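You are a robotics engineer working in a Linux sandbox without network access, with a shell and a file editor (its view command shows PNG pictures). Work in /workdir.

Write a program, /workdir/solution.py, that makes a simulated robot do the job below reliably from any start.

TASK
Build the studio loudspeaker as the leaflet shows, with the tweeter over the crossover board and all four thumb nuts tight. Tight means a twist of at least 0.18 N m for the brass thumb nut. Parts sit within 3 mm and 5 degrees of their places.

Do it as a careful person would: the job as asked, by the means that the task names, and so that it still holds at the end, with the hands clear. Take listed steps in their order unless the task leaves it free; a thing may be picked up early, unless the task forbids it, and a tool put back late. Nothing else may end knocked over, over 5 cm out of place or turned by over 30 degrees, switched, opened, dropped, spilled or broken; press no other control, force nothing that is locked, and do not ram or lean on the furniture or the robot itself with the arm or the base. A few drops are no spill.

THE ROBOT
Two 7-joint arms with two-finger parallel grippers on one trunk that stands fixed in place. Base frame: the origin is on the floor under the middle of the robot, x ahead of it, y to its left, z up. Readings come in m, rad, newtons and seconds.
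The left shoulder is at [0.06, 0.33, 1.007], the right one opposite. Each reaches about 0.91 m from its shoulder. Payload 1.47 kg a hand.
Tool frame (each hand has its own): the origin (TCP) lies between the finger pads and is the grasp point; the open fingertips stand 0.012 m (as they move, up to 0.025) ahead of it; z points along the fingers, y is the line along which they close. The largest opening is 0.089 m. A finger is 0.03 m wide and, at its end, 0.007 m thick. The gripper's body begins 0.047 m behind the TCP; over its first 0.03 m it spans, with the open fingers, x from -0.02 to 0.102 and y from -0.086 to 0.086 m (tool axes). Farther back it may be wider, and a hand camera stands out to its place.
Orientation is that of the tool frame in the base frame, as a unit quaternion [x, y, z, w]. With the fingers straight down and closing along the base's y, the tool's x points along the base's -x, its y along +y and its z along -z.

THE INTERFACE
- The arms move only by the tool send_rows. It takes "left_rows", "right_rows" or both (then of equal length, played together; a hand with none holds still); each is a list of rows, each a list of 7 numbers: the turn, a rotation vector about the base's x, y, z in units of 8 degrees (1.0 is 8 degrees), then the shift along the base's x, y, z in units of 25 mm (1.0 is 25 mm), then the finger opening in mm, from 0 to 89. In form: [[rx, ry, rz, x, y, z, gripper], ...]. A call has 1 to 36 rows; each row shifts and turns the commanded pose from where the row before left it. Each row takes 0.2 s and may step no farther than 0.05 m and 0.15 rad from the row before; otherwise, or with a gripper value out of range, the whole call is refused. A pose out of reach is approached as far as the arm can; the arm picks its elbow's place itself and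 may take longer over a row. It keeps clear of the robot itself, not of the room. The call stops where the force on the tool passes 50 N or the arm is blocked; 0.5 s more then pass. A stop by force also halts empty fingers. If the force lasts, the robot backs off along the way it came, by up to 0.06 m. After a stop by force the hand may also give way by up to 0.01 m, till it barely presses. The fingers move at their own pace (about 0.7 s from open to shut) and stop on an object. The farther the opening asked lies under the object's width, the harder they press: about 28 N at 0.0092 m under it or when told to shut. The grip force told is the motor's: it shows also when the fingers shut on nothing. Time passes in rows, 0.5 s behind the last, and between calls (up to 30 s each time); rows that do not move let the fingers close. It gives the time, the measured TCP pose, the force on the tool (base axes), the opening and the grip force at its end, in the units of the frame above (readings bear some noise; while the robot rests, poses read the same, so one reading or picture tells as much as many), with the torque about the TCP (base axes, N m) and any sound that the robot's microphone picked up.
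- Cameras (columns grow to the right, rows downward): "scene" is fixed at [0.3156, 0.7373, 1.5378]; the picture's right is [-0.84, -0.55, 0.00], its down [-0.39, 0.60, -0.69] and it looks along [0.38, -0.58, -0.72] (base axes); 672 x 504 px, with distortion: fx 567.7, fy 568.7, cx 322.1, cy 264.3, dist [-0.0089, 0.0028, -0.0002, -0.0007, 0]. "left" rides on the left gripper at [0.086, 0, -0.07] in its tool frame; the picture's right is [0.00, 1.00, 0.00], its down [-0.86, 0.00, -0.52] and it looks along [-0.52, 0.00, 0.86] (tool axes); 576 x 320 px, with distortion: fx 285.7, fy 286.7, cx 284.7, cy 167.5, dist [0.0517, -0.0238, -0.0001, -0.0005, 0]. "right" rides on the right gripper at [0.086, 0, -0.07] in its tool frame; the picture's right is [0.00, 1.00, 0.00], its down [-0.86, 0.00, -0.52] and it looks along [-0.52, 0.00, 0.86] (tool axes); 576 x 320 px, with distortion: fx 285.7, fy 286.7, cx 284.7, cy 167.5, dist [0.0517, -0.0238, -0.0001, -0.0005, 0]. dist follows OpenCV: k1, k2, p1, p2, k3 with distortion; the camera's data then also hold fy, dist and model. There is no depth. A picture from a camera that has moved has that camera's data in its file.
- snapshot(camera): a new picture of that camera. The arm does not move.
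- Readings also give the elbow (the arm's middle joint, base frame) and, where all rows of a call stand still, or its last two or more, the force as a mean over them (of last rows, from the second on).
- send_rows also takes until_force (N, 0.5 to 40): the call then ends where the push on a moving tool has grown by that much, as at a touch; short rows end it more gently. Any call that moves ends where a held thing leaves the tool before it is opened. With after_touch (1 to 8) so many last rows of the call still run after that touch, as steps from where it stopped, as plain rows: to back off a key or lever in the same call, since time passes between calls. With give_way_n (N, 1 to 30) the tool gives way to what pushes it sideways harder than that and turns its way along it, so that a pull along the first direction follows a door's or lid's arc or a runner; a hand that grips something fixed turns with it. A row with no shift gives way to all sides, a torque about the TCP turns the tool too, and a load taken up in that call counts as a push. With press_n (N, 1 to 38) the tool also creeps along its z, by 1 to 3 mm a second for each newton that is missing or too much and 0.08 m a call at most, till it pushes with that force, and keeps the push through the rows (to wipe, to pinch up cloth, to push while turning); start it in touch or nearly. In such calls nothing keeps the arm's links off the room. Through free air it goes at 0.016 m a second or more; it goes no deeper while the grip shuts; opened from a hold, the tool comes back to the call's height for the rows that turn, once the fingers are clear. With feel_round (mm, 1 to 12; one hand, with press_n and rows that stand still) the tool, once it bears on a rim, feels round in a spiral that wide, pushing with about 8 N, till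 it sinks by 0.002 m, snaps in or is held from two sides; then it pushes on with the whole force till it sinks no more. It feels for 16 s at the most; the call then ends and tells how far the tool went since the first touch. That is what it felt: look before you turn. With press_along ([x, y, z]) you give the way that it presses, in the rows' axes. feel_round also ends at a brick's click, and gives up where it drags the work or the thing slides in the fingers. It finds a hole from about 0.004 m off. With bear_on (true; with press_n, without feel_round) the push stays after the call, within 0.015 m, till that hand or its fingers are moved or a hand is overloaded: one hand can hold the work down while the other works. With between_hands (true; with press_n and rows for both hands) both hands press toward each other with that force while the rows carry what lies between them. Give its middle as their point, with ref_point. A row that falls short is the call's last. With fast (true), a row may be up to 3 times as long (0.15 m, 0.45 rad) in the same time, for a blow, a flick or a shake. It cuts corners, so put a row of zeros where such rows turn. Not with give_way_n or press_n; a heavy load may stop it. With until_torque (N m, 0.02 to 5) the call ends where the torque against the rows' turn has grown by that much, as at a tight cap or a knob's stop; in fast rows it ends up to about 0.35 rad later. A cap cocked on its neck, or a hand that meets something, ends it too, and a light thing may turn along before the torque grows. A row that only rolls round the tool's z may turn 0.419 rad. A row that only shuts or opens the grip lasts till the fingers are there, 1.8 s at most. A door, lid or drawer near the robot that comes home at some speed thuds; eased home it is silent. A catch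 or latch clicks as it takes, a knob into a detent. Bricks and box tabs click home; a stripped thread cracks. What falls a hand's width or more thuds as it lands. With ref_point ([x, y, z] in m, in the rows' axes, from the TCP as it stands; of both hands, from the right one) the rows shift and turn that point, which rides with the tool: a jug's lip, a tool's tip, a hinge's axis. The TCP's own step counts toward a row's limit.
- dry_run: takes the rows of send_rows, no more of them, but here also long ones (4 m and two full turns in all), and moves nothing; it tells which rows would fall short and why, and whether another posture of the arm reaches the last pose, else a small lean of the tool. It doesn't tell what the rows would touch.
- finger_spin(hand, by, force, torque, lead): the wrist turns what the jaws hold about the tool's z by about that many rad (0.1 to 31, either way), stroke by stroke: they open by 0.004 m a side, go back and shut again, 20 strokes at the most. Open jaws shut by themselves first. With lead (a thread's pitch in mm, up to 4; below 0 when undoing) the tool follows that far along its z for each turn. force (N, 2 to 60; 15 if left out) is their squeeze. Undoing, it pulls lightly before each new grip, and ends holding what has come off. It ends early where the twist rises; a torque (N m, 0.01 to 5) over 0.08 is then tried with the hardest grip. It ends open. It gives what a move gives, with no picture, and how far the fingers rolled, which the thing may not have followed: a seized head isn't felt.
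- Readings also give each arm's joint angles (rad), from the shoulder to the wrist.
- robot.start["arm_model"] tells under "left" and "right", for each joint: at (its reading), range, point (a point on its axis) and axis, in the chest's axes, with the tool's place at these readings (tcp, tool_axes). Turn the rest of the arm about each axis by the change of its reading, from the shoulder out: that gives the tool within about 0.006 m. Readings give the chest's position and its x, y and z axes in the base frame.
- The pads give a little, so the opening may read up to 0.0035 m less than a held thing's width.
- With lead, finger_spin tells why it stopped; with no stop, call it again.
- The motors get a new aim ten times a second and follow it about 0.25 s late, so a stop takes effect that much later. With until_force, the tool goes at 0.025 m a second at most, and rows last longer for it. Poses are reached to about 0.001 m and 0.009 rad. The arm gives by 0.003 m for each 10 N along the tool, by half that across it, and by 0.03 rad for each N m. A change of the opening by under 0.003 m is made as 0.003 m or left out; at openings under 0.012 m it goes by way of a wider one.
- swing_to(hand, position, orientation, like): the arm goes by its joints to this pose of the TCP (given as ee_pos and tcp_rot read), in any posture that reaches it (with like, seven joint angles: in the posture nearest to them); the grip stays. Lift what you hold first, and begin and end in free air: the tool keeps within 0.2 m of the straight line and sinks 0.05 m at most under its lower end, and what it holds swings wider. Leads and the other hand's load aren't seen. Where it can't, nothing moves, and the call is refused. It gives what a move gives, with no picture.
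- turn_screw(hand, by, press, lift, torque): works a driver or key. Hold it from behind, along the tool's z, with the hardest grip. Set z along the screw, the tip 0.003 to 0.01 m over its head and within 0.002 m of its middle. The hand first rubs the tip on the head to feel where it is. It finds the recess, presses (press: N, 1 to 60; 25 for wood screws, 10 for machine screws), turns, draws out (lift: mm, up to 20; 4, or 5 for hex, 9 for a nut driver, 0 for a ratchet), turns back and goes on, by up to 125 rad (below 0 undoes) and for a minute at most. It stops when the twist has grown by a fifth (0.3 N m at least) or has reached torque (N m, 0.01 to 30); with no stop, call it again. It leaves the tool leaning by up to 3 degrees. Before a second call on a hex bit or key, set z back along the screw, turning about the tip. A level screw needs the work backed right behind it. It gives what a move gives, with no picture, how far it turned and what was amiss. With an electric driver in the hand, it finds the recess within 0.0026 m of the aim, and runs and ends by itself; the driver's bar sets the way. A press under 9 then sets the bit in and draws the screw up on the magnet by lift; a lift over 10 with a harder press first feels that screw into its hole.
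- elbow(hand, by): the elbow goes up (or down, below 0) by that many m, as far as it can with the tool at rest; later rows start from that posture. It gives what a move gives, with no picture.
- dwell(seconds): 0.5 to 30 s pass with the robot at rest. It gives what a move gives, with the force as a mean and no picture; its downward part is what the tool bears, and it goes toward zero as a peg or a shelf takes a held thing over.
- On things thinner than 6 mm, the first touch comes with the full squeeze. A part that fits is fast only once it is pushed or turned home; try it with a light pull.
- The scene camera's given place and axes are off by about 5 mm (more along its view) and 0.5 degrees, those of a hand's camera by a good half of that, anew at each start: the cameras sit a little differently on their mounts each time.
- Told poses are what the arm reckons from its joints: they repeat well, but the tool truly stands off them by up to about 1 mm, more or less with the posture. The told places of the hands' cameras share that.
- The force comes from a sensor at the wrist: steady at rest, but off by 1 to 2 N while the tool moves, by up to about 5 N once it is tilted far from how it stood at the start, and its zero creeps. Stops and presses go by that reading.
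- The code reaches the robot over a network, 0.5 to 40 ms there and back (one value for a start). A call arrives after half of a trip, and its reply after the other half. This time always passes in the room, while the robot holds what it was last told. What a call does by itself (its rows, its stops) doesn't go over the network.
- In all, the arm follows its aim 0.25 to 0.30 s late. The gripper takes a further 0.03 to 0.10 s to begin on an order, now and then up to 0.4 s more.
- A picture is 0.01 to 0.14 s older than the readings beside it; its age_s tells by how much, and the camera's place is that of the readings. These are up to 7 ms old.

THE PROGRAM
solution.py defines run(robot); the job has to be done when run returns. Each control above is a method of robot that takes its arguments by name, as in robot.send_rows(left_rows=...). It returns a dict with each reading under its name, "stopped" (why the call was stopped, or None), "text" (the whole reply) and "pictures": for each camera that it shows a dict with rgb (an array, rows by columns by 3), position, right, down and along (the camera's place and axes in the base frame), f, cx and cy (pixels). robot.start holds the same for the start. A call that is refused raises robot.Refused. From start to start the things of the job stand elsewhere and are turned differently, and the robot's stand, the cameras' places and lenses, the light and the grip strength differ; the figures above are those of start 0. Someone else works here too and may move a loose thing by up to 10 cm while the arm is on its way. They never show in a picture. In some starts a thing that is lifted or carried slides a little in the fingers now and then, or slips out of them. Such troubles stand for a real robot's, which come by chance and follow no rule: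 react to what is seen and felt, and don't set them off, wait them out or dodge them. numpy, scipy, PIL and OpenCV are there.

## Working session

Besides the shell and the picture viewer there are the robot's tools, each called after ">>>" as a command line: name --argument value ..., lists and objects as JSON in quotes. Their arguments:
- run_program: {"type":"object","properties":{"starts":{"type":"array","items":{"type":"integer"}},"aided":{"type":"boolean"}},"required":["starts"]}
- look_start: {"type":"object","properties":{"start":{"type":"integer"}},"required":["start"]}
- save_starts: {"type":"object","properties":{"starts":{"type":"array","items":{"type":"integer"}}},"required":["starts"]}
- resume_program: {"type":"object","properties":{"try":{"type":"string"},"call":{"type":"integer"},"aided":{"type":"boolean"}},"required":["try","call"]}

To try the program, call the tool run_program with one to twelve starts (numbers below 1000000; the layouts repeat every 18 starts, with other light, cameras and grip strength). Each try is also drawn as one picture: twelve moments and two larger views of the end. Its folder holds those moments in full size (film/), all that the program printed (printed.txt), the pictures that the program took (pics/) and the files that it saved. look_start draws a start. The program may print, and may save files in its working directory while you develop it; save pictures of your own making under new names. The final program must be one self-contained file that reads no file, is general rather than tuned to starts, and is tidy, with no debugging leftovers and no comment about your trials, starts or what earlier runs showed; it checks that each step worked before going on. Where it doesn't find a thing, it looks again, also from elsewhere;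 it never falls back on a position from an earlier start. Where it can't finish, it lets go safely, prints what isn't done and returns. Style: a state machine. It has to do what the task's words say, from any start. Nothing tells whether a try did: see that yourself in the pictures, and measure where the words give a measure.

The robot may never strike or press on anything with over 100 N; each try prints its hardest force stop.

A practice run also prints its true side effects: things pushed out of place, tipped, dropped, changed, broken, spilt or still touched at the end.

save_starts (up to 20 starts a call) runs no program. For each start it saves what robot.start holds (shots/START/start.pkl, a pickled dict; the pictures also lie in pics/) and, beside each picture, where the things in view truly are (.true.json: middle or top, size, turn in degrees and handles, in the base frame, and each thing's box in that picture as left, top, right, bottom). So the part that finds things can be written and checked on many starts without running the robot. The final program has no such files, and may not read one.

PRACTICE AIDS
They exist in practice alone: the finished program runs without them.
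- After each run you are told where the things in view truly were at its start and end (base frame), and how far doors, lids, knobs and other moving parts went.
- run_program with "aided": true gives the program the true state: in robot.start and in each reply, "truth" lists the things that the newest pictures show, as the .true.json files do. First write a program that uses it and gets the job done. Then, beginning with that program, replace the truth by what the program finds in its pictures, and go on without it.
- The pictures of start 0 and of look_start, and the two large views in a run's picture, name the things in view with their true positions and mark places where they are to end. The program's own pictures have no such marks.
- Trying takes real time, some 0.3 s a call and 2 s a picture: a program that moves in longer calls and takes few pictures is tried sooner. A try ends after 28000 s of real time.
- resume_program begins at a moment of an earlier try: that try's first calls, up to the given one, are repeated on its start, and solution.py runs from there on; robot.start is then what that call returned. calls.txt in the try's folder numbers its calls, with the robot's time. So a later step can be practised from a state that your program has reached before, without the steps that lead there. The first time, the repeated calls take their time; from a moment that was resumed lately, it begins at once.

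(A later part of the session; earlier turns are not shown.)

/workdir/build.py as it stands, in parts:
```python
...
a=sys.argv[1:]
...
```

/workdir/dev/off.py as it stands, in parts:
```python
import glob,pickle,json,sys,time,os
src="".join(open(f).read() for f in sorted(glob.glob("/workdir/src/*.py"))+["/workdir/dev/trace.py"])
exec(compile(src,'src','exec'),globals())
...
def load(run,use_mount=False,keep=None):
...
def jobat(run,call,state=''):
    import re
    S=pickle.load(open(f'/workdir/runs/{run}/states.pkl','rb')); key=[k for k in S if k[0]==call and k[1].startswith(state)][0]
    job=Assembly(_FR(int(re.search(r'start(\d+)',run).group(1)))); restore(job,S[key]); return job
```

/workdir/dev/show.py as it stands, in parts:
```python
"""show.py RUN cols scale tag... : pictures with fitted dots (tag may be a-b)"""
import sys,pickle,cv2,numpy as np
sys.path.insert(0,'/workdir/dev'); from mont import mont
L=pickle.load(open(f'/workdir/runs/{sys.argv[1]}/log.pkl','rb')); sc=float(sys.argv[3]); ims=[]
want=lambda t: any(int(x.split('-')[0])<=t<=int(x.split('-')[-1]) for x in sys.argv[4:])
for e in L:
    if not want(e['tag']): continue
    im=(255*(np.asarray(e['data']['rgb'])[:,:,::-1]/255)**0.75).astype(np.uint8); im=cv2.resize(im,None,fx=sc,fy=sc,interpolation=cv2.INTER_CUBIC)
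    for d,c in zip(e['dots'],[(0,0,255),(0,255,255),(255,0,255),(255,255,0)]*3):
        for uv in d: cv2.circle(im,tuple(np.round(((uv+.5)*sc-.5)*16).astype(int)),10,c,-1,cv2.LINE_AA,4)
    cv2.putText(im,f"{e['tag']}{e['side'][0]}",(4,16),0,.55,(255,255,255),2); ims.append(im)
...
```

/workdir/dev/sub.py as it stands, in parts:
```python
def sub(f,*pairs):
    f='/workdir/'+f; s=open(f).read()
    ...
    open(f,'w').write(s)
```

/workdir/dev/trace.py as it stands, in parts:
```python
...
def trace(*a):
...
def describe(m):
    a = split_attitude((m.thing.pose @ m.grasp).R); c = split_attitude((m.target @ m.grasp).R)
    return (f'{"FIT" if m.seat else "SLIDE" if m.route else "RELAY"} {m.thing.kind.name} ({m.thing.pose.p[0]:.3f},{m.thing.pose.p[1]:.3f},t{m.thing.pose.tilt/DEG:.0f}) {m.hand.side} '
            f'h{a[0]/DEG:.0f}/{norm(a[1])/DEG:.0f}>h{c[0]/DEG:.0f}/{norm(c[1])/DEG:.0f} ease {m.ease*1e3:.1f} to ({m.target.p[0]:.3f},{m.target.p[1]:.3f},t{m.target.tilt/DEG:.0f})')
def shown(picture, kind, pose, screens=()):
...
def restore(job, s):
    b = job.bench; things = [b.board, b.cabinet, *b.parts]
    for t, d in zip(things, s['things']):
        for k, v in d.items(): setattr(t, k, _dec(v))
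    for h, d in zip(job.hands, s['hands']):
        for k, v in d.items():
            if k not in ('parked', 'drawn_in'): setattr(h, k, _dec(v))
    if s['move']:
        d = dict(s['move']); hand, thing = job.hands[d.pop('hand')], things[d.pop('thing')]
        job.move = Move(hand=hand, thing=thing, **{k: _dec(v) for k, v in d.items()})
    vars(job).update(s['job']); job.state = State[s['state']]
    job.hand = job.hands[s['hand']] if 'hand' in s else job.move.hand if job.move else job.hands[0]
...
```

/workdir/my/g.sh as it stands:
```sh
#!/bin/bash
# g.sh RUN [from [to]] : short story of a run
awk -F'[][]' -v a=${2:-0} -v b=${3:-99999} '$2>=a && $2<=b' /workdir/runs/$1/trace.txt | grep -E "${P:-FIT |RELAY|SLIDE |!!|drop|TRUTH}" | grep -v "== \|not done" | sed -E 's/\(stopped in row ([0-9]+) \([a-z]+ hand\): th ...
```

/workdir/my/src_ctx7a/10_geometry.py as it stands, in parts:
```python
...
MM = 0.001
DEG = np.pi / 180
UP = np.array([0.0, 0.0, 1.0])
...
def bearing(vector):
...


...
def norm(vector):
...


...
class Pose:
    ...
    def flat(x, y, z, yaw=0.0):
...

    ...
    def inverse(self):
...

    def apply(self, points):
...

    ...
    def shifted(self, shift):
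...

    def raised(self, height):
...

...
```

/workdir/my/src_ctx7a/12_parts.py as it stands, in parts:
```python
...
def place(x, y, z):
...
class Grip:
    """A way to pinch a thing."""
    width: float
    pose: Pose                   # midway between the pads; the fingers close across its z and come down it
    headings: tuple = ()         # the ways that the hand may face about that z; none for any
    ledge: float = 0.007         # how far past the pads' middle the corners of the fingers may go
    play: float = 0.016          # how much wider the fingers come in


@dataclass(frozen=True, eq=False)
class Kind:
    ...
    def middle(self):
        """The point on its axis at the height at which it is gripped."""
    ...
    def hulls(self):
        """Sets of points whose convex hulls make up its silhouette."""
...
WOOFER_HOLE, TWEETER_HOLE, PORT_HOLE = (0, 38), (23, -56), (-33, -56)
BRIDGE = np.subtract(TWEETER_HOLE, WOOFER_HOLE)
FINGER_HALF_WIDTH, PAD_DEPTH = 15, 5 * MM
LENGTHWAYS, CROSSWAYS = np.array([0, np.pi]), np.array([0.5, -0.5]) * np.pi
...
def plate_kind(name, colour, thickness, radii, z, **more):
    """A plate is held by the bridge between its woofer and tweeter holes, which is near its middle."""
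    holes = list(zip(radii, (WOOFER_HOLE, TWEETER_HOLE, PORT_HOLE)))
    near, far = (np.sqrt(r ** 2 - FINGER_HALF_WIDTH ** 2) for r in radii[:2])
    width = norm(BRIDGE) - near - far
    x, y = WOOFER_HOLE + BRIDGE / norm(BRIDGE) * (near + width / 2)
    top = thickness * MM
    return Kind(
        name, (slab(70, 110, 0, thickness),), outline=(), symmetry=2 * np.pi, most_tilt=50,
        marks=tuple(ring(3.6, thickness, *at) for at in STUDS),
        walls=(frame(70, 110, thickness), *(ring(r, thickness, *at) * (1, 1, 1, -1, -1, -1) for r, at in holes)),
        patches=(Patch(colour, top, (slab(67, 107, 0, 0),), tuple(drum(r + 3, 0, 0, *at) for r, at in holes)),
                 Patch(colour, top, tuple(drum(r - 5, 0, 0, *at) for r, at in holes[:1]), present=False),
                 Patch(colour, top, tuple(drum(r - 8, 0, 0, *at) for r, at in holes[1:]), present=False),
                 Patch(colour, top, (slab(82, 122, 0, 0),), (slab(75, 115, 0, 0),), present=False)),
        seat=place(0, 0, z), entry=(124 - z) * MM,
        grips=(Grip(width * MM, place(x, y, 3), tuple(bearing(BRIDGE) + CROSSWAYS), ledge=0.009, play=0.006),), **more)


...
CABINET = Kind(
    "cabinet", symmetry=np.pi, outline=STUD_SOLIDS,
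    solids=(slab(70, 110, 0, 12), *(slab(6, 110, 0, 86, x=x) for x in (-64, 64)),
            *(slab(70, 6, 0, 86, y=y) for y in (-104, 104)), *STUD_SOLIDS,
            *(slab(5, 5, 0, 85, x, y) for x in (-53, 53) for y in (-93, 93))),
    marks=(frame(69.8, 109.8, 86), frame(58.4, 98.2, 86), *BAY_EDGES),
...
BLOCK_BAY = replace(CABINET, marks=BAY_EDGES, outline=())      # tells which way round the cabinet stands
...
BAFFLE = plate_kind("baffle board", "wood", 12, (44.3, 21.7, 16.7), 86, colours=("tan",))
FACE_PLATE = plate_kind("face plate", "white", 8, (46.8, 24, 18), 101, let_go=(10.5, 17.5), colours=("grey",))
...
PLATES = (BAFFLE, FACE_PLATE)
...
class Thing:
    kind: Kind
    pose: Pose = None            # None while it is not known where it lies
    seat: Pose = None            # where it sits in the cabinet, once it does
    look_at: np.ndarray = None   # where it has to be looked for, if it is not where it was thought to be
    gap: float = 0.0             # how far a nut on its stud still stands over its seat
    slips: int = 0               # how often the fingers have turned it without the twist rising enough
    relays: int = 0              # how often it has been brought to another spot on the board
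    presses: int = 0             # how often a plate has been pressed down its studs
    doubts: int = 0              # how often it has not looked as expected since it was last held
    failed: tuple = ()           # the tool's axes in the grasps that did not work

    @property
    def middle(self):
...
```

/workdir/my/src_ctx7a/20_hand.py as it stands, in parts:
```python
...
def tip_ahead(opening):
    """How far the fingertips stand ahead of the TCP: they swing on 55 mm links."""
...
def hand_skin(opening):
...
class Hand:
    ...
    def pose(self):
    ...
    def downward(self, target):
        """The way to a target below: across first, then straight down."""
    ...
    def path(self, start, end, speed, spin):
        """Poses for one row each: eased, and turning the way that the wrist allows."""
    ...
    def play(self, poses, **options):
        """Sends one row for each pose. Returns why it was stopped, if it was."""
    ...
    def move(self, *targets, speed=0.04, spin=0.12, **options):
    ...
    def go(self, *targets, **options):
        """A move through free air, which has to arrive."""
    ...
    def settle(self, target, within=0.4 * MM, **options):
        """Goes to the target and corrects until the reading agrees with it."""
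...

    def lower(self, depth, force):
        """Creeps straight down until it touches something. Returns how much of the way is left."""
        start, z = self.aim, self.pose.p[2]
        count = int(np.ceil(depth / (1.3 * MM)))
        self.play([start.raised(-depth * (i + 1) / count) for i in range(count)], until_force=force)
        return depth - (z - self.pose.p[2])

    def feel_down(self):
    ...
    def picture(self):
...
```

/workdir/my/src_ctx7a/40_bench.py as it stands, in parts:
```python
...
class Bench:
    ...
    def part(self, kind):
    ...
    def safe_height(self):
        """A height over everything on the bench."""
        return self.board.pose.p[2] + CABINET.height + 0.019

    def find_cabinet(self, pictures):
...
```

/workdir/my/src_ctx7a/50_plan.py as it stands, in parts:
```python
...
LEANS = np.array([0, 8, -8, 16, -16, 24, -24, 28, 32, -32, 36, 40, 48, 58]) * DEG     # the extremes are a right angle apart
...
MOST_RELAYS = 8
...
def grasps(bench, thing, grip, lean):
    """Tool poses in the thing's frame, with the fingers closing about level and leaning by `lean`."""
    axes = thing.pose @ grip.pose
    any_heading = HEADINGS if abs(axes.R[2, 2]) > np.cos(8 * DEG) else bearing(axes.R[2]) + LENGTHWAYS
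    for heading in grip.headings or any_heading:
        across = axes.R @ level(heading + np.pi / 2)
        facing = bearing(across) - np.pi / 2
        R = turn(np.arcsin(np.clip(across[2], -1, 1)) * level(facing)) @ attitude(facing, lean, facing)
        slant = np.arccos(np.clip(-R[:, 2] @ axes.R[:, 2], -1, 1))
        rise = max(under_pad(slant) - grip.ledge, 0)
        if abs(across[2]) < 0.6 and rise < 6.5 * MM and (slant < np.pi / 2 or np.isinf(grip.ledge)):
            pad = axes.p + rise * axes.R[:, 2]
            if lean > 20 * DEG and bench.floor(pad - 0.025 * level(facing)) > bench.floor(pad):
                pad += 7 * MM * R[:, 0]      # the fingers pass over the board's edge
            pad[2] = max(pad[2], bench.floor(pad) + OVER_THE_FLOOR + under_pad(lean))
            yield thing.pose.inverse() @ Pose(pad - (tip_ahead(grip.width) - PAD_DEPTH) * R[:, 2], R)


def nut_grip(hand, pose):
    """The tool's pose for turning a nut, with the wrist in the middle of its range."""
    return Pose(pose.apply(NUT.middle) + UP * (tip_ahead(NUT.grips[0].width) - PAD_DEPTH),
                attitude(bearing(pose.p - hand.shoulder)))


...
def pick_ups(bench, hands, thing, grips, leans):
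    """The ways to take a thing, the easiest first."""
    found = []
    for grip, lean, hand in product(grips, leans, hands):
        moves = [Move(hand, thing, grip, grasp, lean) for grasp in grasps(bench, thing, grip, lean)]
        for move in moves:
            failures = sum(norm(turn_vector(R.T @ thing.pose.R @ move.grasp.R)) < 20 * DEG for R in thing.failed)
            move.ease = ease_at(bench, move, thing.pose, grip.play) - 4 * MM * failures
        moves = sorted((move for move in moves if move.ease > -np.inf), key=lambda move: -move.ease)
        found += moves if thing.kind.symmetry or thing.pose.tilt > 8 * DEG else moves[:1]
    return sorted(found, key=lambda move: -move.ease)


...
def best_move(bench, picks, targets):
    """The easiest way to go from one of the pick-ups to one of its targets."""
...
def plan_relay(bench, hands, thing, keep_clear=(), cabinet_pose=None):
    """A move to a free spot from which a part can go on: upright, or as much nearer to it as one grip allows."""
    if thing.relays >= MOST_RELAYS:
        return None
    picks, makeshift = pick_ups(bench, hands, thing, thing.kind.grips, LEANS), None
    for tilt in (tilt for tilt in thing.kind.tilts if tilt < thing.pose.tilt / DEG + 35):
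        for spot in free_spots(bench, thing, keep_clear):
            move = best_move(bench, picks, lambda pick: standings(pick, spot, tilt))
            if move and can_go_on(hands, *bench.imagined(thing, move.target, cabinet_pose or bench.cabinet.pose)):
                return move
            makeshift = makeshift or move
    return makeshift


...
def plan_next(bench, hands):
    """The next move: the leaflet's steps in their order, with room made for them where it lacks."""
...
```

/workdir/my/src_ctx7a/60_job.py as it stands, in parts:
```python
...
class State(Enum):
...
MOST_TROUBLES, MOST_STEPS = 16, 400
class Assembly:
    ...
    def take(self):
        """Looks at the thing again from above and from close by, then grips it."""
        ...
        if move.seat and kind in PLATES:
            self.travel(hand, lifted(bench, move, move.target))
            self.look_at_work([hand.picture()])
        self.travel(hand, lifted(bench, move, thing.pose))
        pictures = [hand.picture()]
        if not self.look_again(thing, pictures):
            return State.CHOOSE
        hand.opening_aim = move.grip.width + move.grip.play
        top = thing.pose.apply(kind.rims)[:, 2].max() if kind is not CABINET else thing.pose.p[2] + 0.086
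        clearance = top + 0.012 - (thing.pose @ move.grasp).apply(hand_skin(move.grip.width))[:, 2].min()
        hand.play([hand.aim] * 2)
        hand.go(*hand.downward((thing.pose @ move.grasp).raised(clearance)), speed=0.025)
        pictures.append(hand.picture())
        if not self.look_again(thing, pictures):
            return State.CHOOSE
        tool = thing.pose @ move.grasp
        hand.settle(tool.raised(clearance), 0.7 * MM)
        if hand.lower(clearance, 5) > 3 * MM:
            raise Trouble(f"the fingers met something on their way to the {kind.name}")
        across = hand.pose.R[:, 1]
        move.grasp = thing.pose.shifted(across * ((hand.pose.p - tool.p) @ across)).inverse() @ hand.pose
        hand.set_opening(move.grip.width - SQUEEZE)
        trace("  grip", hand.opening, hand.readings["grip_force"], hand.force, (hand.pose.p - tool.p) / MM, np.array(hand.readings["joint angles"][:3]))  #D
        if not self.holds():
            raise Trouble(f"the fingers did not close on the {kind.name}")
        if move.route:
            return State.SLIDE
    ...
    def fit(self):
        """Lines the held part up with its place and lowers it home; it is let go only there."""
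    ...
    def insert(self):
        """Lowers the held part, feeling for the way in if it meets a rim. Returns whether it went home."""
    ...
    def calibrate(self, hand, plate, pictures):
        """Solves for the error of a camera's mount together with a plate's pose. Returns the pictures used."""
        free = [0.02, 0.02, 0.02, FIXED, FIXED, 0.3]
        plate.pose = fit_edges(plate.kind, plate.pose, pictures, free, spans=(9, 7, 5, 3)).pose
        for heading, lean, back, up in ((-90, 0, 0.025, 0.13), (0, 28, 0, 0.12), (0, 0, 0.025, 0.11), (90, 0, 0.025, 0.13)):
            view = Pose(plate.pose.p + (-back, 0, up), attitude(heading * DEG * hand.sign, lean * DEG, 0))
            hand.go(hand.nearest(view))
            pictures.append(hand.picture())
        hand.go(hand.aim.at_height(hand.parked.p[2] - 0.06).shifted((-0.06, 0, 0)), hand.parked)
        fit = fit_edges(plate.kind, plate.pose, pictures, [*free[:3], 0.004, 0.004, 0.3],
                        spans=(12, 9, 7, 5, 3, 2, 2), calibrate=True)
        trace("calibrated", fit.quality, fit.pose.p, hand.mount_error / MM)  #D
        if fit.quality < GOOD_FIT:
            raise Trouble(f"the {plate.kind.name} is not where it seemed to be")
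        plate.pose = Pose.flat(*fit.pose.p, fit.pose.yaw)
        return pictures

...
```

>>> run_program --starts '[42,46,52,53,43]' --aided true

```text
start 42: the program ran to its end; ended at 820 s after 437 calls; force stops 0; side effects: none; picture: runs/027_start42/film.png
truly, at the start (base frame, m): crossover board middle [0.572, 0.241, 0.769], turned -40.0 degrees; damping block middle [0.603, -0.339, 0.767], turned -23.0 degrees; baffle board middle [0.735, 0.295, 0.774], turned -90.0 degrees; woofer middle [0.544, 0.448, 0.784], turned 119.0 degrees; tweeter middle [0.498, -0.348, 0.769], turned 123.0 degrees; bass port tube middle [0.52, 0.135, 0.78], turned -10.0 degrees; loudspeaker face plate middle [0.735, -0.255, 0.772], turned -90.0 degrees; brass thumb nut middle [0.867, 0.048, 0.749], turned -158.0 degrees; brass thumb nut middle [0.523, -0.125, 0.761], turned -99.0 degrees; brass thumb nut middle [0.489, -0.036, 0.761], turned -159.0 degrees; brass thumb nut middle [0.483, -0.249, 0.761], turned 132.0 degrees; loudspeaker kit board middle [0.655, 0.02, 0.754], turned -90.0 degrees; loudspeaker cabinet middle [0.717, 0.02, 0.814], turned -90.0 degrees
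truly, at the end (base frame, m): baffle board middle [0.641, -0.003, 0.844], turned -90.0 degrees; woofer middle [0.641, 0.035, 0.842], turned 74.0 degrees; tweeter middle [0.665, -0.059, 0.847], turned 153.0 degrees; bass port tube middle [0.608, -0.059, 0.836], turned -40.0 degrees; loudspeaker face plate middle [0.641, -0.003, 0.857], turned -90.0 degrees; brass thumb nut middle [0.585, -0.099, 0.876], turned -131.0 degrees; brass thumb nut middle [0.584, 0.093, 0.876], turned 7.0 degrees; brass thumb nut middle [0.696, 0.093, 0.876], turned -115.0 degrees; brass thumb nut middle [0.697, -0.099, 0.876], turned 117.0 degrees; loudspeaker cabinet middle [0.641, -0.003, 0.814], turned -90.0 degrees; loudspeaker kit board middle [0.655, 0.02, 0.754], turned -90.0 degrees; blue patch lead middle [0.805, 0.639, 0.743]
calls 437 pics 103 cpu 73

start 46: the program ran to its end; ended at 512 s after 266 calls; force stops 0; side effects: none; picture: runs/027_start46/film.png
truly, at the start (base frame, m): crossover board middle [0.546, 0.111, 0.769], turned 76.0 degrees; damping block middle [0.614, -0.362, 0.767], turned -176.0 degrees; baffle board middle [0.735, 0.195, 0.774], turned -90.0 degrees; woofer middle [0.589, 0.333, 0.784], turned 83.0 degrees; tweeter middle [0.522, -0.354, 0.769], turned -6.0 degrees; bass port tube middle [0.488, 0.3, 0.78], turned 61.0 degrees; loudspeaker face plate middle [0.735, -0.355, 0.772], turned -90.0 degrees; brass thumb nut middle [0.56, -0.217, 0.761], turned -163.0 degrees; brass thumb nut middle [0.527, -0.085, 0.761], turned -62.0 degrees; brass thumb nut middle [0.549, -0.136, 0.761], turned 165.0 degrees; brass thumb nut middle [0.826, -0.102, 0.761], turned -108.0 degrees; loudspeaker kit board middle [0.655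, -0.08, 0.754], turned -90.0 degrees; loudspeaker cabinet middle [0.717, -0.08, 0.814], turned -90.0 degrees
truly, at the end (base frame, m): crossover board middle [0.613, -0.18, 0.781], turned 90.0 degrees; damping block middle [0.612, -0.085, 0.779], turned -90.0 degrees; baffle board middle [0.721, 0.149, 0.769], turned -89.0 degrees; woofer middle [0.589, 0.333, 0.784], turned 83.0 degrees; tweeter middle [0.522, -0.354, 0.769], turned -6.0 degrees; bass port tube middle [0.488, 0.3, 0.78], turned 61.0 degrees; loudspeaker face plate middle [0.735, -0.355, 0.772], turned -90.0 degrees; brass thumb nut middle [0.532, -0.47, 0.761], turned -159.0 degrees; brass thumb nut middle [0.607, 0.174, 0.761], turned -31.0 degrees; brass thumb nut middle [0.5, 0.04, 0.761], turned -175.0 degrees; brass thumb nut middle [0.62, 0.056, 0.761], turned -138.0 degrees; blue patch lead middle [0.805, 0.539, 0.743]; blue patch plug middle [0.781, 0.667, 0.747], turned -9.0 degrees; blue patch plug middle [0.829, 0.667, 0.747], turned -165.0 degrees; loudspeaker cabinet middle [0.612, -0.129, 0.814], turned -90.0 degrees
[208] fit: the held thing has slipped out
[220] choose: no way to go on was found
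[232] choose: no way to go on was found
[244] choose: no way to go on was found
[256] choose: no way to go on was found
[260] not done: the baffle board is not in its place
[260] not done: the woofer is not in its place
[260] not done: the tweeter is not in its place
[260] not done: the bass port tube is not in its place
[260] not done: the face plate is not in its place
[260] not done: the thumb nut is not in its place
[260] not done: the thumb nut is not in its place
[260] not done: the thumb nut is not in its place
[260] not done: the thumb nut is not in its place
[260] not done: the thumb nuts are not all tight
calls 266 pics 67 cpu 96

start 52: the program ran to its end; ended at 944 s after 518 calls; force stops 0; side effects: none; picture: runs/027_start52/film.png
truly, at the start (base frame, m): crossover board middle [0.521, 0.215, 0.769], turned 65.0 degrees; damping block middle [0.583, -0.408, 0.767], turned 96.0 degrees; baffle board middle [0.735, 0.295, 0.774], turned -90.0 degrees; woofer middle [0.531, 0.454, 0.784], turned 172.0 degrees; tweeter middle [0.594, -0.297, 0.769], turned 127.0 degrees; bass port tube middle [0.6, 0.116, 0.78], turned -144.0 degrees; loudspeaker face plate middle [0.735, -0.255, 0.772], turned -90.0 degrees; brass thumb nut middle [0.576, -0.103, 0.761], turned 12.0 degrees; brass thumb nut middle [0.481, -0.13, 0.761], turned -79.0 degrees; brass thumb nut middle [0.825, -0.073, 0.761], turned -67.0 degrees; brass thumb nut middle [0.502, 0.027, 0.761], turned -171.0 degrees; loudspeaker kit board middle [0.655, 0.02, 0.754], turned -90.0 degrees; loudspeaker cabinet middle [0.717, 0.02, 0.814], turned -90.0 degrees
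truly, at the end (base frame, m): baffle board middle [0.635, 0.0, 0.844], turned -90.0 degrees; woofer middle [0.637, 0.038, 0.842], turned 126.0 degrees; tweeter middle [0.658, -0.056, 0.847], turned 157.0 degrees; bass port tube middle [0.602, -0.055, 0.836], turned -144.0 degrees; loudspeaker face plate middle [0.636, 0.001, 0.857], turned -90.0 degrees; brass thumb nut middle [0.692, -0.097, 0.876], turned 28.0 degrees; brass thumb nut middle [0.58, -0.096, 0.876], turned 149.0 degrees; brass thumb nut middle [0.581, 0.096, 0.876], turned 82.0 degrees; loudspeaker cabinet middle [0.636, 0.0, 0.814], turned -90.0 degrees; loudspeaker kit board middle [0.655, 0.02, 0.754], turned -90.0 degrees; cassette pack middle [0.725, -0.75, 0.775], turned -87.0 degrees; effects pedal box middle [0.637, -0.77, 0.764], turned -94.0 degrees
[103] set_down: the held thing has slipped out
[205] fit: the held thing has slipped out
[448] fit: the held thing has slipped out
calls 518 pics 122 cpu 88

start 53: the program ran to its end; ended at 944 s after 514 calls; force stops 0; side effects: none; picture: runs/027_start53/film.png
truly, at the start (base frame, m): crossover board middle [0.576, 0.249, 0.769], turned 158.0 degrees; damping block middle [0.515, 0.129, 0.767], turned -177.0 degrees; baffle board middle [0.735, 0.345, 0.774], turned -90.0 degrees; woofer middle [0.553, 0.49, 0.784], turned -5.0 degrees; tweeter middle [0.594, -0.288, 0.769], turned -135.0 degrees; bass port tube middle [0.601, 0.371, 0.78], turned 91.0 degrees; loudspeaker face plate middle [0.735, -0.205, 0.772], turned -90.0 degrees; brass thumb nut middle [0.815, 0.062, 0.761], turned 179.0 degrees; brass thumb nut middle [0.62, -0.172, 0.761], turned 24.0 degrees; brass thumb nut middle [0.579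, 0.13, 0.761], turned -170.0 degrees; brass thumb nut middle [0.502, -0.265, 0.761], turned 75.0 degrees; loudspeaker kit board middle [0.655, 0.07, 0.754], turned -90.0 degrees; loudspeaker cabinet middle [0.717, 0.07, 0.814], turned -90.0 degrees
truly, at the end (base frame, m): baffle board middle [0.629, 0.025, 0.844], turned -90.0 degrees; woofer middle [0.629, 0.062, 0.842], turned -49.0 degrees; tweeter middle [0.652, -0.031, 0.847], turned -105.0 degrees; bass port tube middle [0.595, -0.031, 0.836], turned -152.0 degrees; loudspeaker face plate middle [0.629, 0.024, 0.857], turned -90.0 degrees; brass thumb nut middle [0.572, 0.12, 0.876], turned 180.0 degrees; brass thumb nut middle [0.685, -0.071, 0.876], turned 37.0 degrees; brass thumb nut middle [0.684, 0.121, 0.876], turned -159.0 degrees; brass thumb nut middle [0.573, -0.072, 0.876], turned -48.0 degrees; loudspeaker cabinet middle [0.629, 0.025, 0.814], turned -90.0 degrees; loudspeaker kit board middle [0.655, 0.07, 0.754], turned -90.0 degrees; blue patch lead middle [0.805, 0.689, 0.743]; loudspeaker leaflet middle [1.005, 0.007, 0.873], turned -95.0 degrees
[414] fit: the held thing has slipped out
[464] set_down: the held thing has slipped out
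calls 514 pics 125 cpu 93

start 43: the program ran to its end; ended at 703 s after 373 calls; force stops 0; side effects: none; picture: runs/027_start43/film.png
truly, at the start (base frame, m): crossover board middle [0.563, 0.27, 0.769], turned -90.0 degrees; damping block middle [0.527, -0.097, 0.767], turned -116.0 degrees; baffle board middle [0.735, 0.345, 0.774], turned -90.0 degrees; woofer middle [0.565, 0.41, 0.784], turned -90.0 degrees; tweeter middle [0.612, -0.201, 0.769], turned 146.0 degrees; bass port tube middle [0.828, 0.185, 0.78], turned -175.0 degrees; loudspeaker face plate middle [0.735, -0.205, 0.772], turned -90.0 degrees; brass thumb nut middle [0.58, 0.033, 0.761], turned -46.0 degrees; brass thumb nut middle [0.482, -0.237, 0.761], turned -70.0 degrees; brass thumb nut middle [0.485, -0.188, 0.761], turned 123.0 degrees; brass thumb nut middle [0.508, 0.039, 0.761], turned 94.0 degrees; loudspeaker kit board middle [0.655, 0.07, 0.754], turned -90.0 degrees
truly, at the end (base frame, m): baffle board middle [0.629, 0.025, 0.844], turned -90.0 degrees; woofer middle [0.629, 0.062, 0.842], turned -130.0 degrees; tweeter middle [0.653, -0.031, 0.847], turned 161.0 degrees; bass port tube middle [0.598, -0.031, 0.836], turned 170.0 degrees; loudspeaker face plate middle [0.629, 0.024, 0.857], turned -90.0 degrees; brass thumb nut middle [0.572, 0.121, 0.876], turned -135.0 degrees; brass thumb nut middle [0.685, -0.071, 0.876], turned -54.0 degrees; brass thumb nut middle [0.684, 0.121, 0.876], turned 167.0 degrees; brass thumb nut middle [0.573, -0.071, 0.876], turned -47.0 degrees; loudspeaker cabinet middle [0.628, 0.025, 0.814], turned -90.0 degrees; loudspeaker kit board middle [0.655, 0.07, 0.754], turned -90.0 degrees; blue patch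 lead middle [0.805, 0.689, 0.743]
calls 373 pics 89 cpu 68
```

```bash
cd /workdir && P="FIT |RELAY|SLIDE |!!|drop|found|carry|~" W=150 my/g.sh 027_start46 32 232; echo; P="FIT th|RELAY|!!|drop|found|short" W=140 my/g.sh 027_start52 420; python3 dev/show.py 027_start46 2 1.2 214 216 218 220
```

```text
[32] RELAY thumb nut (0.559,-0.218,t0) right h-15/0>h-15/0 ease 13.5 to (0.531,-0.471,t0)
[41] carry 13 13 40 42 42 36 15 15
[50] RELAY thumb nut (0.549,-0.137,t0) left h-45/0>h-30/0 ease 13.4 to (0.501,0.039,t0)
[60] carry 12 18 18 15 15 15
[69] RELAY thumb nut (0.527,-0.086,t0) left h-45/0>h-15/0 ease 13.6 to (0.606,0.174,t0)
[79] carry 12 12 20 48 48 33 33 15
[88] SLIDE cabinet (0.717,-0.081,t0) right h90/0>h90/0 ease 12.2 to (0.609,-0.129,t0)
[103] RELAY thumb nut (0.826,-0.103,t0) right h15/24>h-15/24 ease 6.6 to (0.621,0.054,t0)
[114] carry 12 19 54 54 96 96 62 34
[123] FIT damping block (0.613,-0.363,t0) right h-86/0>h-0/0 ease 11.8 to (0.612,-0.085,t0)
[133] carry 27 81 135 135 135 135 135 135 136 136
[153] FIT crossover board (0.546,0.110,t0) right h61/0>h75/0 ease 11.5 to (0.612,-0.182,t0)
[162] carry 27 81 135 135 135 135 135 135 135 142
[185] ~ send_rows stopped in row 2 (right hand): it sank and bears again, or is held from two sides; the commanded pose is now the measured one | 
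[195] FIT baffle board (0.735,0.194,t0) left h14/24>h13/24 ease 6.9 to (0.612,-0.130,t0)
[207] carry 23 41 95 131 131 135 135 135 135
[208] ~ send_rows stopped in row 6 (left hand): the held thing left the tool; the commanded pose is now the measured one | 
[208] !! fit: the held thing has slipped out
[220] drop baffle board [0.7064 0.1221 0.7667] truth [0.721, 0.149, 0.769], 6)]
[220] found F 0.8 [0.7205 0.1473 0.7629] 6 ERR [-0.5 -1.1 -0.2] t6
[220] !! choose: no way to go on was found
[232] drop baffle board [0.7205 0.1476 0.7667] truth [0.721, 0.149, 0.769], 6)]
[232] found F 0.79 [0.7205 0.1474 0.7633] 6 ERR [-0.6 -1. 0.3] t6
[232] !! choose: no way to go on was found

[432] short by 6.233 [ 0.2 0.4 -0.3] [ 0.5178 -0.7497]
[436] FIT thumb nut (0.501,-0.039,t0) left h-150/0>h-30/0 ease 10.0 to (0.581,0.097,t0)
[448] !! fit: the held thing has slipped out
[461] drop thumb nut [ 0.5121 -0.0175 0.7674] truth [0.506, -0.033, 0.761], 0)]
[461] found L 0.84 [ 0.5054 -0.0319 0.7524] 0 ERR [-0.6 1.1 0.4] t0
[461] FIT thumb nut (0.502,0.027,t0) right h150/0>h45/0 ease 9.3 to (0.581,0.097,t0)
[489] short by 5.53 [-0.6 0.6 0.1] [-0.3542 -0.5607]
[493] FIT thumb nut (0.505,-0.032,t0) left h-180/0>h-30/0 ease 6.6 to (0.580,-0.095,t0)
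[514] short by 5.703 [-0.7 -0.2 0.3] [-0.5819 -0.6198]
4
```

View /workdir/my/a.png

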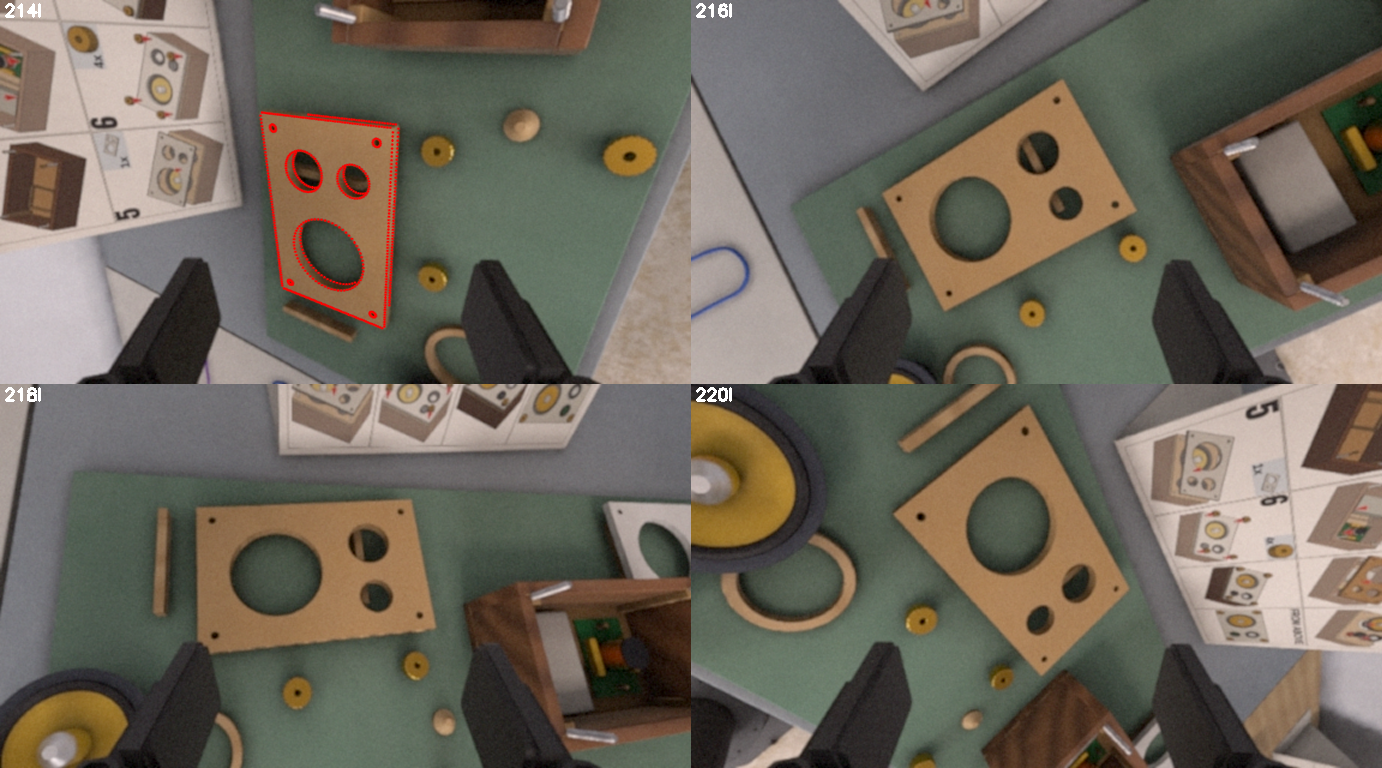

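```bash
cd /workdir && python3 - <<'E'
import sys,re; sys.path.insert(0,'dev')
from sub import sub
sub('src/12_parts.py',
'''    """A plate is held by the bridge between its woofer and tweeter holes, which is near its middle."""
''','''    """A plate is held by the bridge between its woofer and tweeter holes, which is near its middle.

    Where that can't be had, it is taken less deeply, or by a strip beside its woofer hole.
    """
''',
'''    top = thickness * MM
''','''    top = thickness * MM
    bridge = Grip(width * MM, place(x, y, 3), tuple(bearing(BRIDGE) + CROSSWAYS), ledge=0.009, play=0.006)
    strips = [Grip((70 - near) * MM, place(side * (70 + near) / 2, WOOFER_HOLE[1], 3), tuple(CROSSWAYS), 0.009, 0.012, 4 * MM)
              for side in (-1, 1)]
    shallow = [replace(grip, pose=grip.pose.raised(2.5 * MM + top / 4), ledge=PAD_DEPTH, drawback=grip.drawback + 3 * MM)
               for grip in (bridge, *strips)]
''',
'''entry=(124 - z) * MM,
        grips=(Grip(width * MM, place(x, y, 3), tuple(bearing(BRIDGE) + CROSSWAYS), ledge=0.009, play=0.006),), **more)
''','''entry=(124 - z) * MM, grips=(bridge, *strips, *shallow), **more)
''',
'most_tilt=50','most_tilt=60',
'''    play: float = 0.016          # how much wider the fingers come in
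''','''    play: float = 0.016          # how much wider the fingers come in
    drawback: float = 0.0        # how much more room it must offer to be chosen over a firmer one
''',
'''    look_at: np.ndarray = None ''','''    rails: Pose = None           # where a plate is put back
    look_at: np.ndarray = None ''')
sub('src/50_plan.py',
'''            yield thing.pose.inverse() @ Pose(pad - (tip_ahead(grip.width) - PAD_DEPTH) * R[:, 2], R)
''','''            grasp = thing.pose.inverse() @ Pose(pad - (tip_ahead(grip.width) - PAD_DEPTH) * R[:, 2], R)
            corners = grasp.apply([(x, 0, tip_ahead(grip.width)) for x in (-10 * MM, 10 * MM)])
            if thing.kind not in PLATES or corners[:, 2].max() < thing.kind.height - 2.5 * MM:
                yield grasp      # in a round hole a finger bears on both its corners
''',
'''grip.play) - 4 * MM * failures''','''grip.play) - grip.drawback - 4 * MM * failures''',
'''    picks, makeshift = pick_ups(bench, hands, thing, thing.kind.grips, LEANS), None
''','''    picks, makeshift = pick_ups(bench, hands, thing, thing.kind.grips, LEANS), None
    if thing.rails:
        return best_move(bench, picks, lambda pick: [thing.rails])
''')
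sub('src/60_job.py','''        plate.pose = Pose.flat(*fit.pose.p, fit.pose.yaw)
''','''        plate.pose = plate.rails = Pose.flat(*fit.pose.p, fit.pose.yaw)
''')
sub('dev/trace.py','''    for h, d in zip(job.hands, s['hands']):
''','''    for k, y in ((BAFFLE, 275), (FACE_PLATE, -275)):
        if b.board.pose and not b.part(k).rails: b.part(k).rails = b.board.pose @ place(79, y, 16)
    for h, d in zip(job.hands, s['hands']):
''',
'''f'h{a[0]/DEG:.0f}''','''f'g{m.thing.kind.grips.index(m.grip)} h{a[0]/DEG:.0f}''')
E
cat > my/t32.py <<'E'
exec(open('/workdir/dev/off.py').read())
job=jobat(sys.argv[1],int(sys.argv[2]),'CHOOSE'); t0=time.time()
m=plan_next(job.bench,job.hands); say(m and describe(m),time.time()-t0)
E
timeout 200 python3 my/t32.py 027_start46 220
cat > my/e.py <<'E'
DROP_RATE = 0.75; MOST_TROUBLES = 40; DROP_KINDS=('baffle board',); MOST_RELAYS=40
def STOP(job): return job.state is State.CHOOSE and job.bench.part(BAFFLE).seat
E
S=CHOOSE python3 build.py dev my/e.py --resume 027_start46 220
```

```text
RELAY baffle board (0.720,0.147,t6) left g1 h-89/0>h-90/6 ease 7.0 to (0.735,0.194,t0) 0.18542933464050293
(220, 'CHOOSE')
```

>>> resume_program --try "027_start46" --call 220 --aided true

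```text
start 46: the program ran to its end; ended at 915 s after 186 calls; force stops 0; side effects: none; picture: runs/028_start46/film.png
truly, at the start (base frame, m): crossover board middle [0.546, 0.111, 0.769], turned 76.0 degrees; damping block middle [0.614, -0.362, 0.767], turned -176.0 degrees; baffle board middle [0.735, 0.195, 0.774], turned -90.0 degrees; woofer middle [0.589, 0.333, 0.784], turned 83.0 degrees; tweeter middle [0.522, -0.354, 0.769], turned -6.0 degrees; bass port tube middle [0.488, 0.3, 0.78], turned 61.0 degrees; loudspeaker face plate middle [0.735, -0.355, 0.772], turned -90.0 degrees; brass thumb nut middle [0.56, -0.217, 0.761], turned -163.0 degrees; brass thumb nut middle [0.527, -0.085, 0.761], turned -62.0 degrees; brass thumb nut middle [0.549, -0.136, 0.761], turned 165.0 degrees; brass thumb nut middle [0.826, -0.102, 0.761], turned -108.0 degrees; loudspeaker kit board middle [0.655, -0.08, 0.754], turned -90.0 degrees; loudspeaker cabinet middle [0.717, -0.08, 0.814], turned -90.0 degrees
truly, at the end (base frame, m): crossover board middle [0.613, -0.181, 0.781], turned 90.0 degrees; damping block middle [0.612, -0.085, 0.779], turned -90.0 degrees; baffle board middle [0.612, -0.13, 0.844], turned -90.0 degrees; tweeter middle [0.522, -0.354, 0.769], turned -6.0 degrees; bass port tube middle [0.488, 0.3, 0.78], turned 61.0 degrees; loudspeaker face plate middle [0.735, -0.355, 0.772], turned -90.0 degrees; brass thumb nut middle [0.532, -0.47, 0.761], turned -159.0 degrees; brass thumb nut middle [0.62, 0.056, 0.761], turned -138.0 degrees; loudspeaker cabinet middle [0.612, -0.129, 0.814], turned -90.0 degrees; loudspeaker kit board middle [0.655, -0.08, 0.754], turned -90.0 degrees; loudspeaker leaflet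 middle [0.987, -0.025, 0.873], turned -84.0 degrees
[230] set_down: the held thing has slipped out
[255] fit: the held thing has slipped out
[277] take: the fingers met something on their way to the baffle board
[297] take: the fingers met something on their way to the baffle board
[317] take: the fingers met something on their way to the baffle board
[342] set_down: the held thing has slipped out
[366] set_down: the held thing has slipped out
calls 406 pics 51 cpu 162
```

```bash
cd /workdir && P="FIT |RELAY|!!|found|grip|look ag|set down|short|check|TEST" W=135 my/g.sh 028_start46 | cut -c1-135; python3 dev/show.py 028_start46 2 1.1 263 267 273 283
```

```text
[220] RELAY baffle board (0.720,0.147,t6) left g1 h-89/0>h-90/6 ease 7.0 to (0.735,0.194,t0)
[222] look again 0.96 0.96 328 [-0.09 0.14 -0.24] -0.02 ERR [-0.6 -0.9 -0.4] t6
[225] look again 0.97 0.96 613 [0.11 0.08 0.26] 0.02 ERR [-0.5 -0.9 -0.1] t6
[228] grip 0.0252 25.2 [-0.6 -0.2 0.2] [-0.79 -0.37 -1.51] [0.13 0.73 0.13]
[230] ~ send_rows TEST: the held thing left the tool | 
[230] !! set_down: the held thing has slipped out
[242] found F 0.79 [0.7263 0.1655 0.7618] 5 ERR [-0.7 -0.9 -0.3] t5
[242] FIT baffle board (0.726,0.166,t5) left g0 h15/25>h13/25 ease 5.5 to (0.612,-0.130,t0)
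[246] look again 0.91 0.91 522 [-0.02 0.04 0.02] -0.03 ERR [-0.7 -0.9 -0.3] t5
[249] look again 0.93 0.91 879 [-0.06 0.01 -0.05] 0 ERR [-0.7 -0.9 -0.3] t5
[252] grip 0.0409 27.9 [ 1.9 -1.6 3.1] [1.28 0.55 0.9 ] [ 0.422 0.784 -0.162]
[255] ~ send_rows TEST: the held thing left the tool | 
[255] !! fit: the held thing has slipped out
[267] found F 0.82 [0.6719 0.0412 0.8192] 38 ERR [-0.2 -1.1 -0.1] t38
[267] RELAY baffle board (0.672,0.041,t38) left g0 h19/37>h14/10 ease 7.4 to (0.735,0.194,t0)
[271] look again 0.95 0.95 457 [ 0.21 -0.16 -0.34] -0.11 ERR [-0. -1.3 -0.4] t38
[274] look again 0.93 0.91 876 [ 0.03 0.13 -0.07] 0.01 ERR [ 0. -1.2 -0.5] t38
[277] !! take: the fingers met something on their way to the baffle board
[289] found F 0.82 [0.6719 0.0412 0.8189] 38 ERR [-0.2 -1.1 -0.4] t38
[289] RELAY baffle board (0.672,0.041,t38) left g0 h27/43>h14/34 ease 3.6 to (0.735,0.194,t0)
[291] look again 0.95 0.95 486 [ 0.6095 -0.1127 -0.2144] -0.06 ERR [ 0.4 -1.3 -0.6] t38
[294] look again 0.93 0.91 870 [-0.11 0.1 0.04] 0.02 ERR [ 0.3 -1.2 -0.5] t38
[297] !! take: the fingers met something on their way to the baffle board
[309] found F 0.81 [0.6719 0.0411 0.8187] 38 ERR [-0.2 -1.2 -0.5] t38
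[309] RELAY baffle board (0.672,0.041,t38) left g0 h19/37>h14/10 ease 3.5 to (0.735,0.194,t0)
[311] look again 0.95 0.95 456 [ 0.06 -0.05 -0.19] -0.15 ERR [-0.2 -1.3 -0.7] t38
[314] look again 0.93 0.92 879 [ 0.05 0.1 -0.03] 0 ERR [-0.1 -1.2 -0.7] t38
[317] !! take: the fingers met something on their way to the baffle board
[329] found F 0.82 [0.6719 0.041 0.8189] 38 ERR [-0.2 -1.3 -0.4] t38
[329] RELAY baffle board (0.672,0.041,t38) left g1 h-88/8>h-90/30 ease 3.4 to (0.735,0.194,t0)
[331] look again 0.94 0.94 428 [-0.12 -0.15 -0.69] -0 ERR [-0.3 -1.5 -1. ] t38
[334] look again 0.94 0.93 852 [0.13 0. 0.35] -0.01 ERR [-0.2 -1.5 -0.7] t38
[339] grip 0.0259 25.4 [-0.3 2.1 0.9] [-0.04 1.05 -0.52] [ 0.463 0.602 -0.08 ]
[342] ~ send_rows TEST: the held thing left the tool | 
[342] !! set_down: the held thing has slipped out
[354] found F 0.79 [0.7177 0.1443 0.7635] 6 ERR [-0.3 -1. -0.5] t6
[354] RELAY baffle board (0.718,0.144,t6) left g1 h-89/0>h-90/6 ease 7.0 to (0.735,0.194,t0)
[358] look again 0.94 0.94 326 [ 0.3547 -0.2522 -0.1502] -0.03 ERR [ 0.1 -1.3 -0.7] t6
[361] look again 0.95 0.94 609 [-0.16 0.07 -0.15] -0.02 ERR [-0.1 -1.2 -0.8] t6
[364] grip 0.0252 22.8 [-0.4 -0.4 0.2] [-0.13 0.72 -1.61] [0.17 0.72 0.08]
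[366] ~ send_rows TEST: the held thing left the tool | 
[366] !! set_down: the held thing has slipped out
[378] found F 0.79 [0.7281 0.169 0.7616] 5 ERR [-0.9 -0.5 -0.4] t5
[378] FIT baffle board (0.728,0.169,t5) left g0 h15/25>h14/25 ease 6.2 to (0.612,-0.130,t0)
[382] look again 0.9 0.9 523 [-0.4825 0.3676 -0.1352] -0.02 ERR [-1.4 -0.1 -0.6] t5
[385] look again 0.9 0.88 885 [ 0.4682 -0.1048 -0.2119] -0.07 ERR [-0.9 -0.2 -0.8] t5
[388] grip 0.0409 28.1 [ 0.3 -1.2 3.5] [1.04 0.27 1.3 ] [ 0.438 0.787 -0.187]
[396] short by 0.6226 [-2.8 0.8 1.4] [ 0.23 -0.42]
[406] check 0.92 1375 [ 0.08 -1.23 0.3 ] [-0.1 -0.07 0. ] ERR [ 0.3 -0.6 -0.5] t0 ERR [ 0.3 -0.6 -0.5] t0 ERR [ 0.3 -0.6 -0.5] t0
3
```

View /workdir/my/a.png

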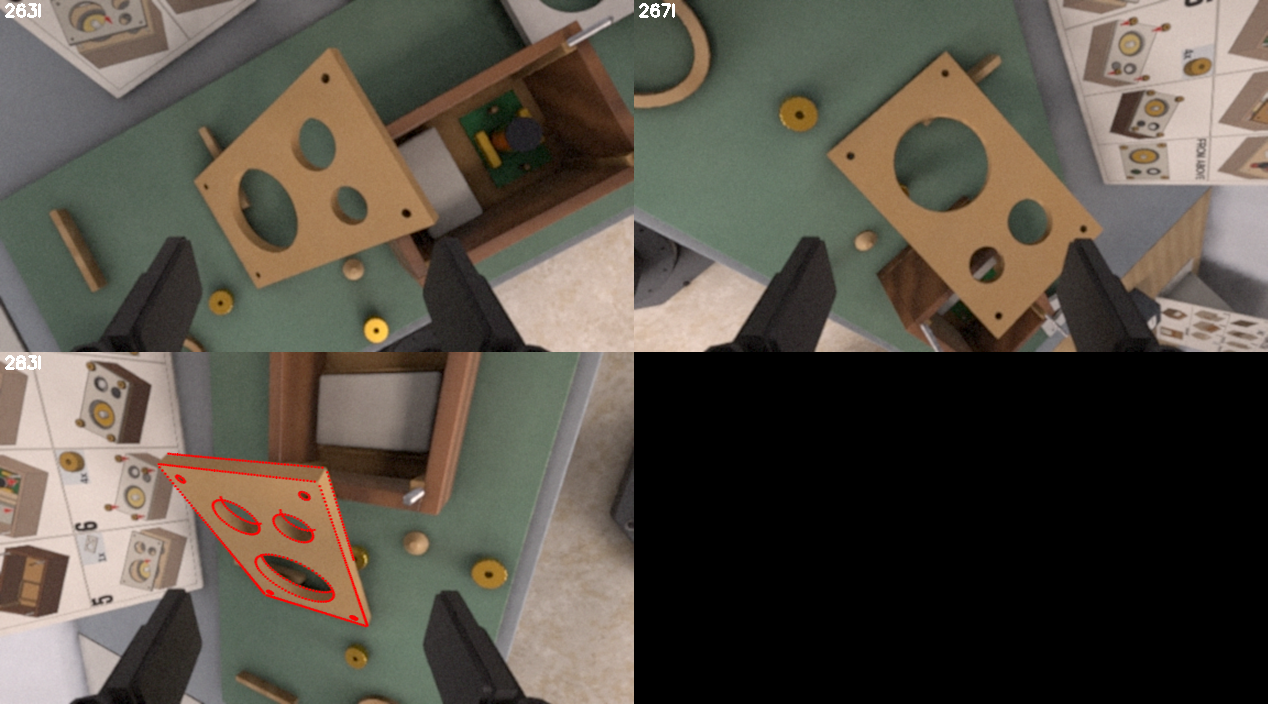

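```bash
cd /workdir && python3 - <<'E'
import sys,re; sys.path.insert(0,'dev')
from sub import sub
sub('src/20_hand.py',
'''    def lower(self, depth, force):
        """Creeps straight down until it touches something. Returns how much of the way is left."""
        start, z = self.aim, self.pose.p[2]
        count = int(np.ceil(depth / (1.3 * MM)))
        self.play([start.raised(-depth * (i + 1) / count) for i in range(count)], until_force=force)
        return depth - (z - self.pose.p[2])
''','''    def lower(self, depth, force, up=UP):
        """Creeps straight down until it touches something. Returns how much of the way is left."""
        start, before = self.aim, self.pose.p
        count = int(np.ceil(depth / (1.3 * MM)))
        self.play([start.shifted(-up * depth * (i + 1) / count) for i in range(count)], until_force=force)
        return depth - (before - self.pose.p) @ up
''')
sub('src/60_job.py',
'''        top = thing.pose.apply(kind.rims)[:, 2].max() if kind is not CABINET else thing.pose.p[2] + 0.086
        clearance = top + 0.012 - (thing.pose @ move.grasp).apply(hand_skin(move.grip.width))[:, 2].min()
        hand.play([hand.aim] * 2)
        hand.go(*hand.downward((thing.pose @ move.grasp).raised(clearance)), speed=0.025)
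''','''        up, clearance = approach(move)
        hand.play([hand.aim] * 2)
        hand.go(*hand.downward((thing.pose @ move.grasp).shifted(clearance * up)), speed=0.025)
''',
'''        hand.settle(tool.raised(clearance), 0.7 * MM)
        if hand.lower(clearance, 5) > 3 * MM:
''','''        hand.settle(tool.shifted(clearance * up), 0.7 * MM)
        if hand.lower(clearance, 5, up) > 3 * MM:
''')
sub('src/50_plan.py',
'''def nut_grip(''','''def approach(move):
    """From which way, and from how far, the fingers come in so that they pass on both sides of what they take."""
    thing, tool = move.thing, move.thing.pose @ move.grasp
    up = thing.pose.R[:, 2] if thing.kind in PLATES else UP - tool.R[:, 1] * tool.R[2, 1]
    up = up / norm(up)
    rims = CABINET.solids[1].rims()[:, :3] if thing.kind is CABINET else thing.kind.rims
    return up, (thing.pose.apply(rims) @ up).max() + 0.012 - (tool.apply(hand_skin(move.grip.width)) @ up).min()


def nut_grip(''')
sub('src/40_bench.py',
'''        """A height over everything on the bench."""
        return self.board.pose.p[2] + CABINET.height + 0.019
''','''        """A height over everything on the bench. A plate that leans on the cabinet may stand higher than that."""
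        top = self.board.pose.p[2] + CABINET.height
        plates = [plate.pose.apply(plate.kind.hulls[0])[:, 2].max() if plate.pose else top + 0.07 for plate in map(self.part, PLATES)]
        return max(top, *plates) + 0.019
''')
E
cat > my/e.py <<'E'
DROP_RATE = 0.8; MOST_TROUBLES = 40; DROP_KINDS=('baffle board','face plate'); MOST_RELAYS=40; DROP_SEED=1
def STOP(job): return job.state is State.CHOOSE and job.bench.part(FACE_PLATE).seat
E
python3 build.py dev my/e.py
```

```text
(no output)
```

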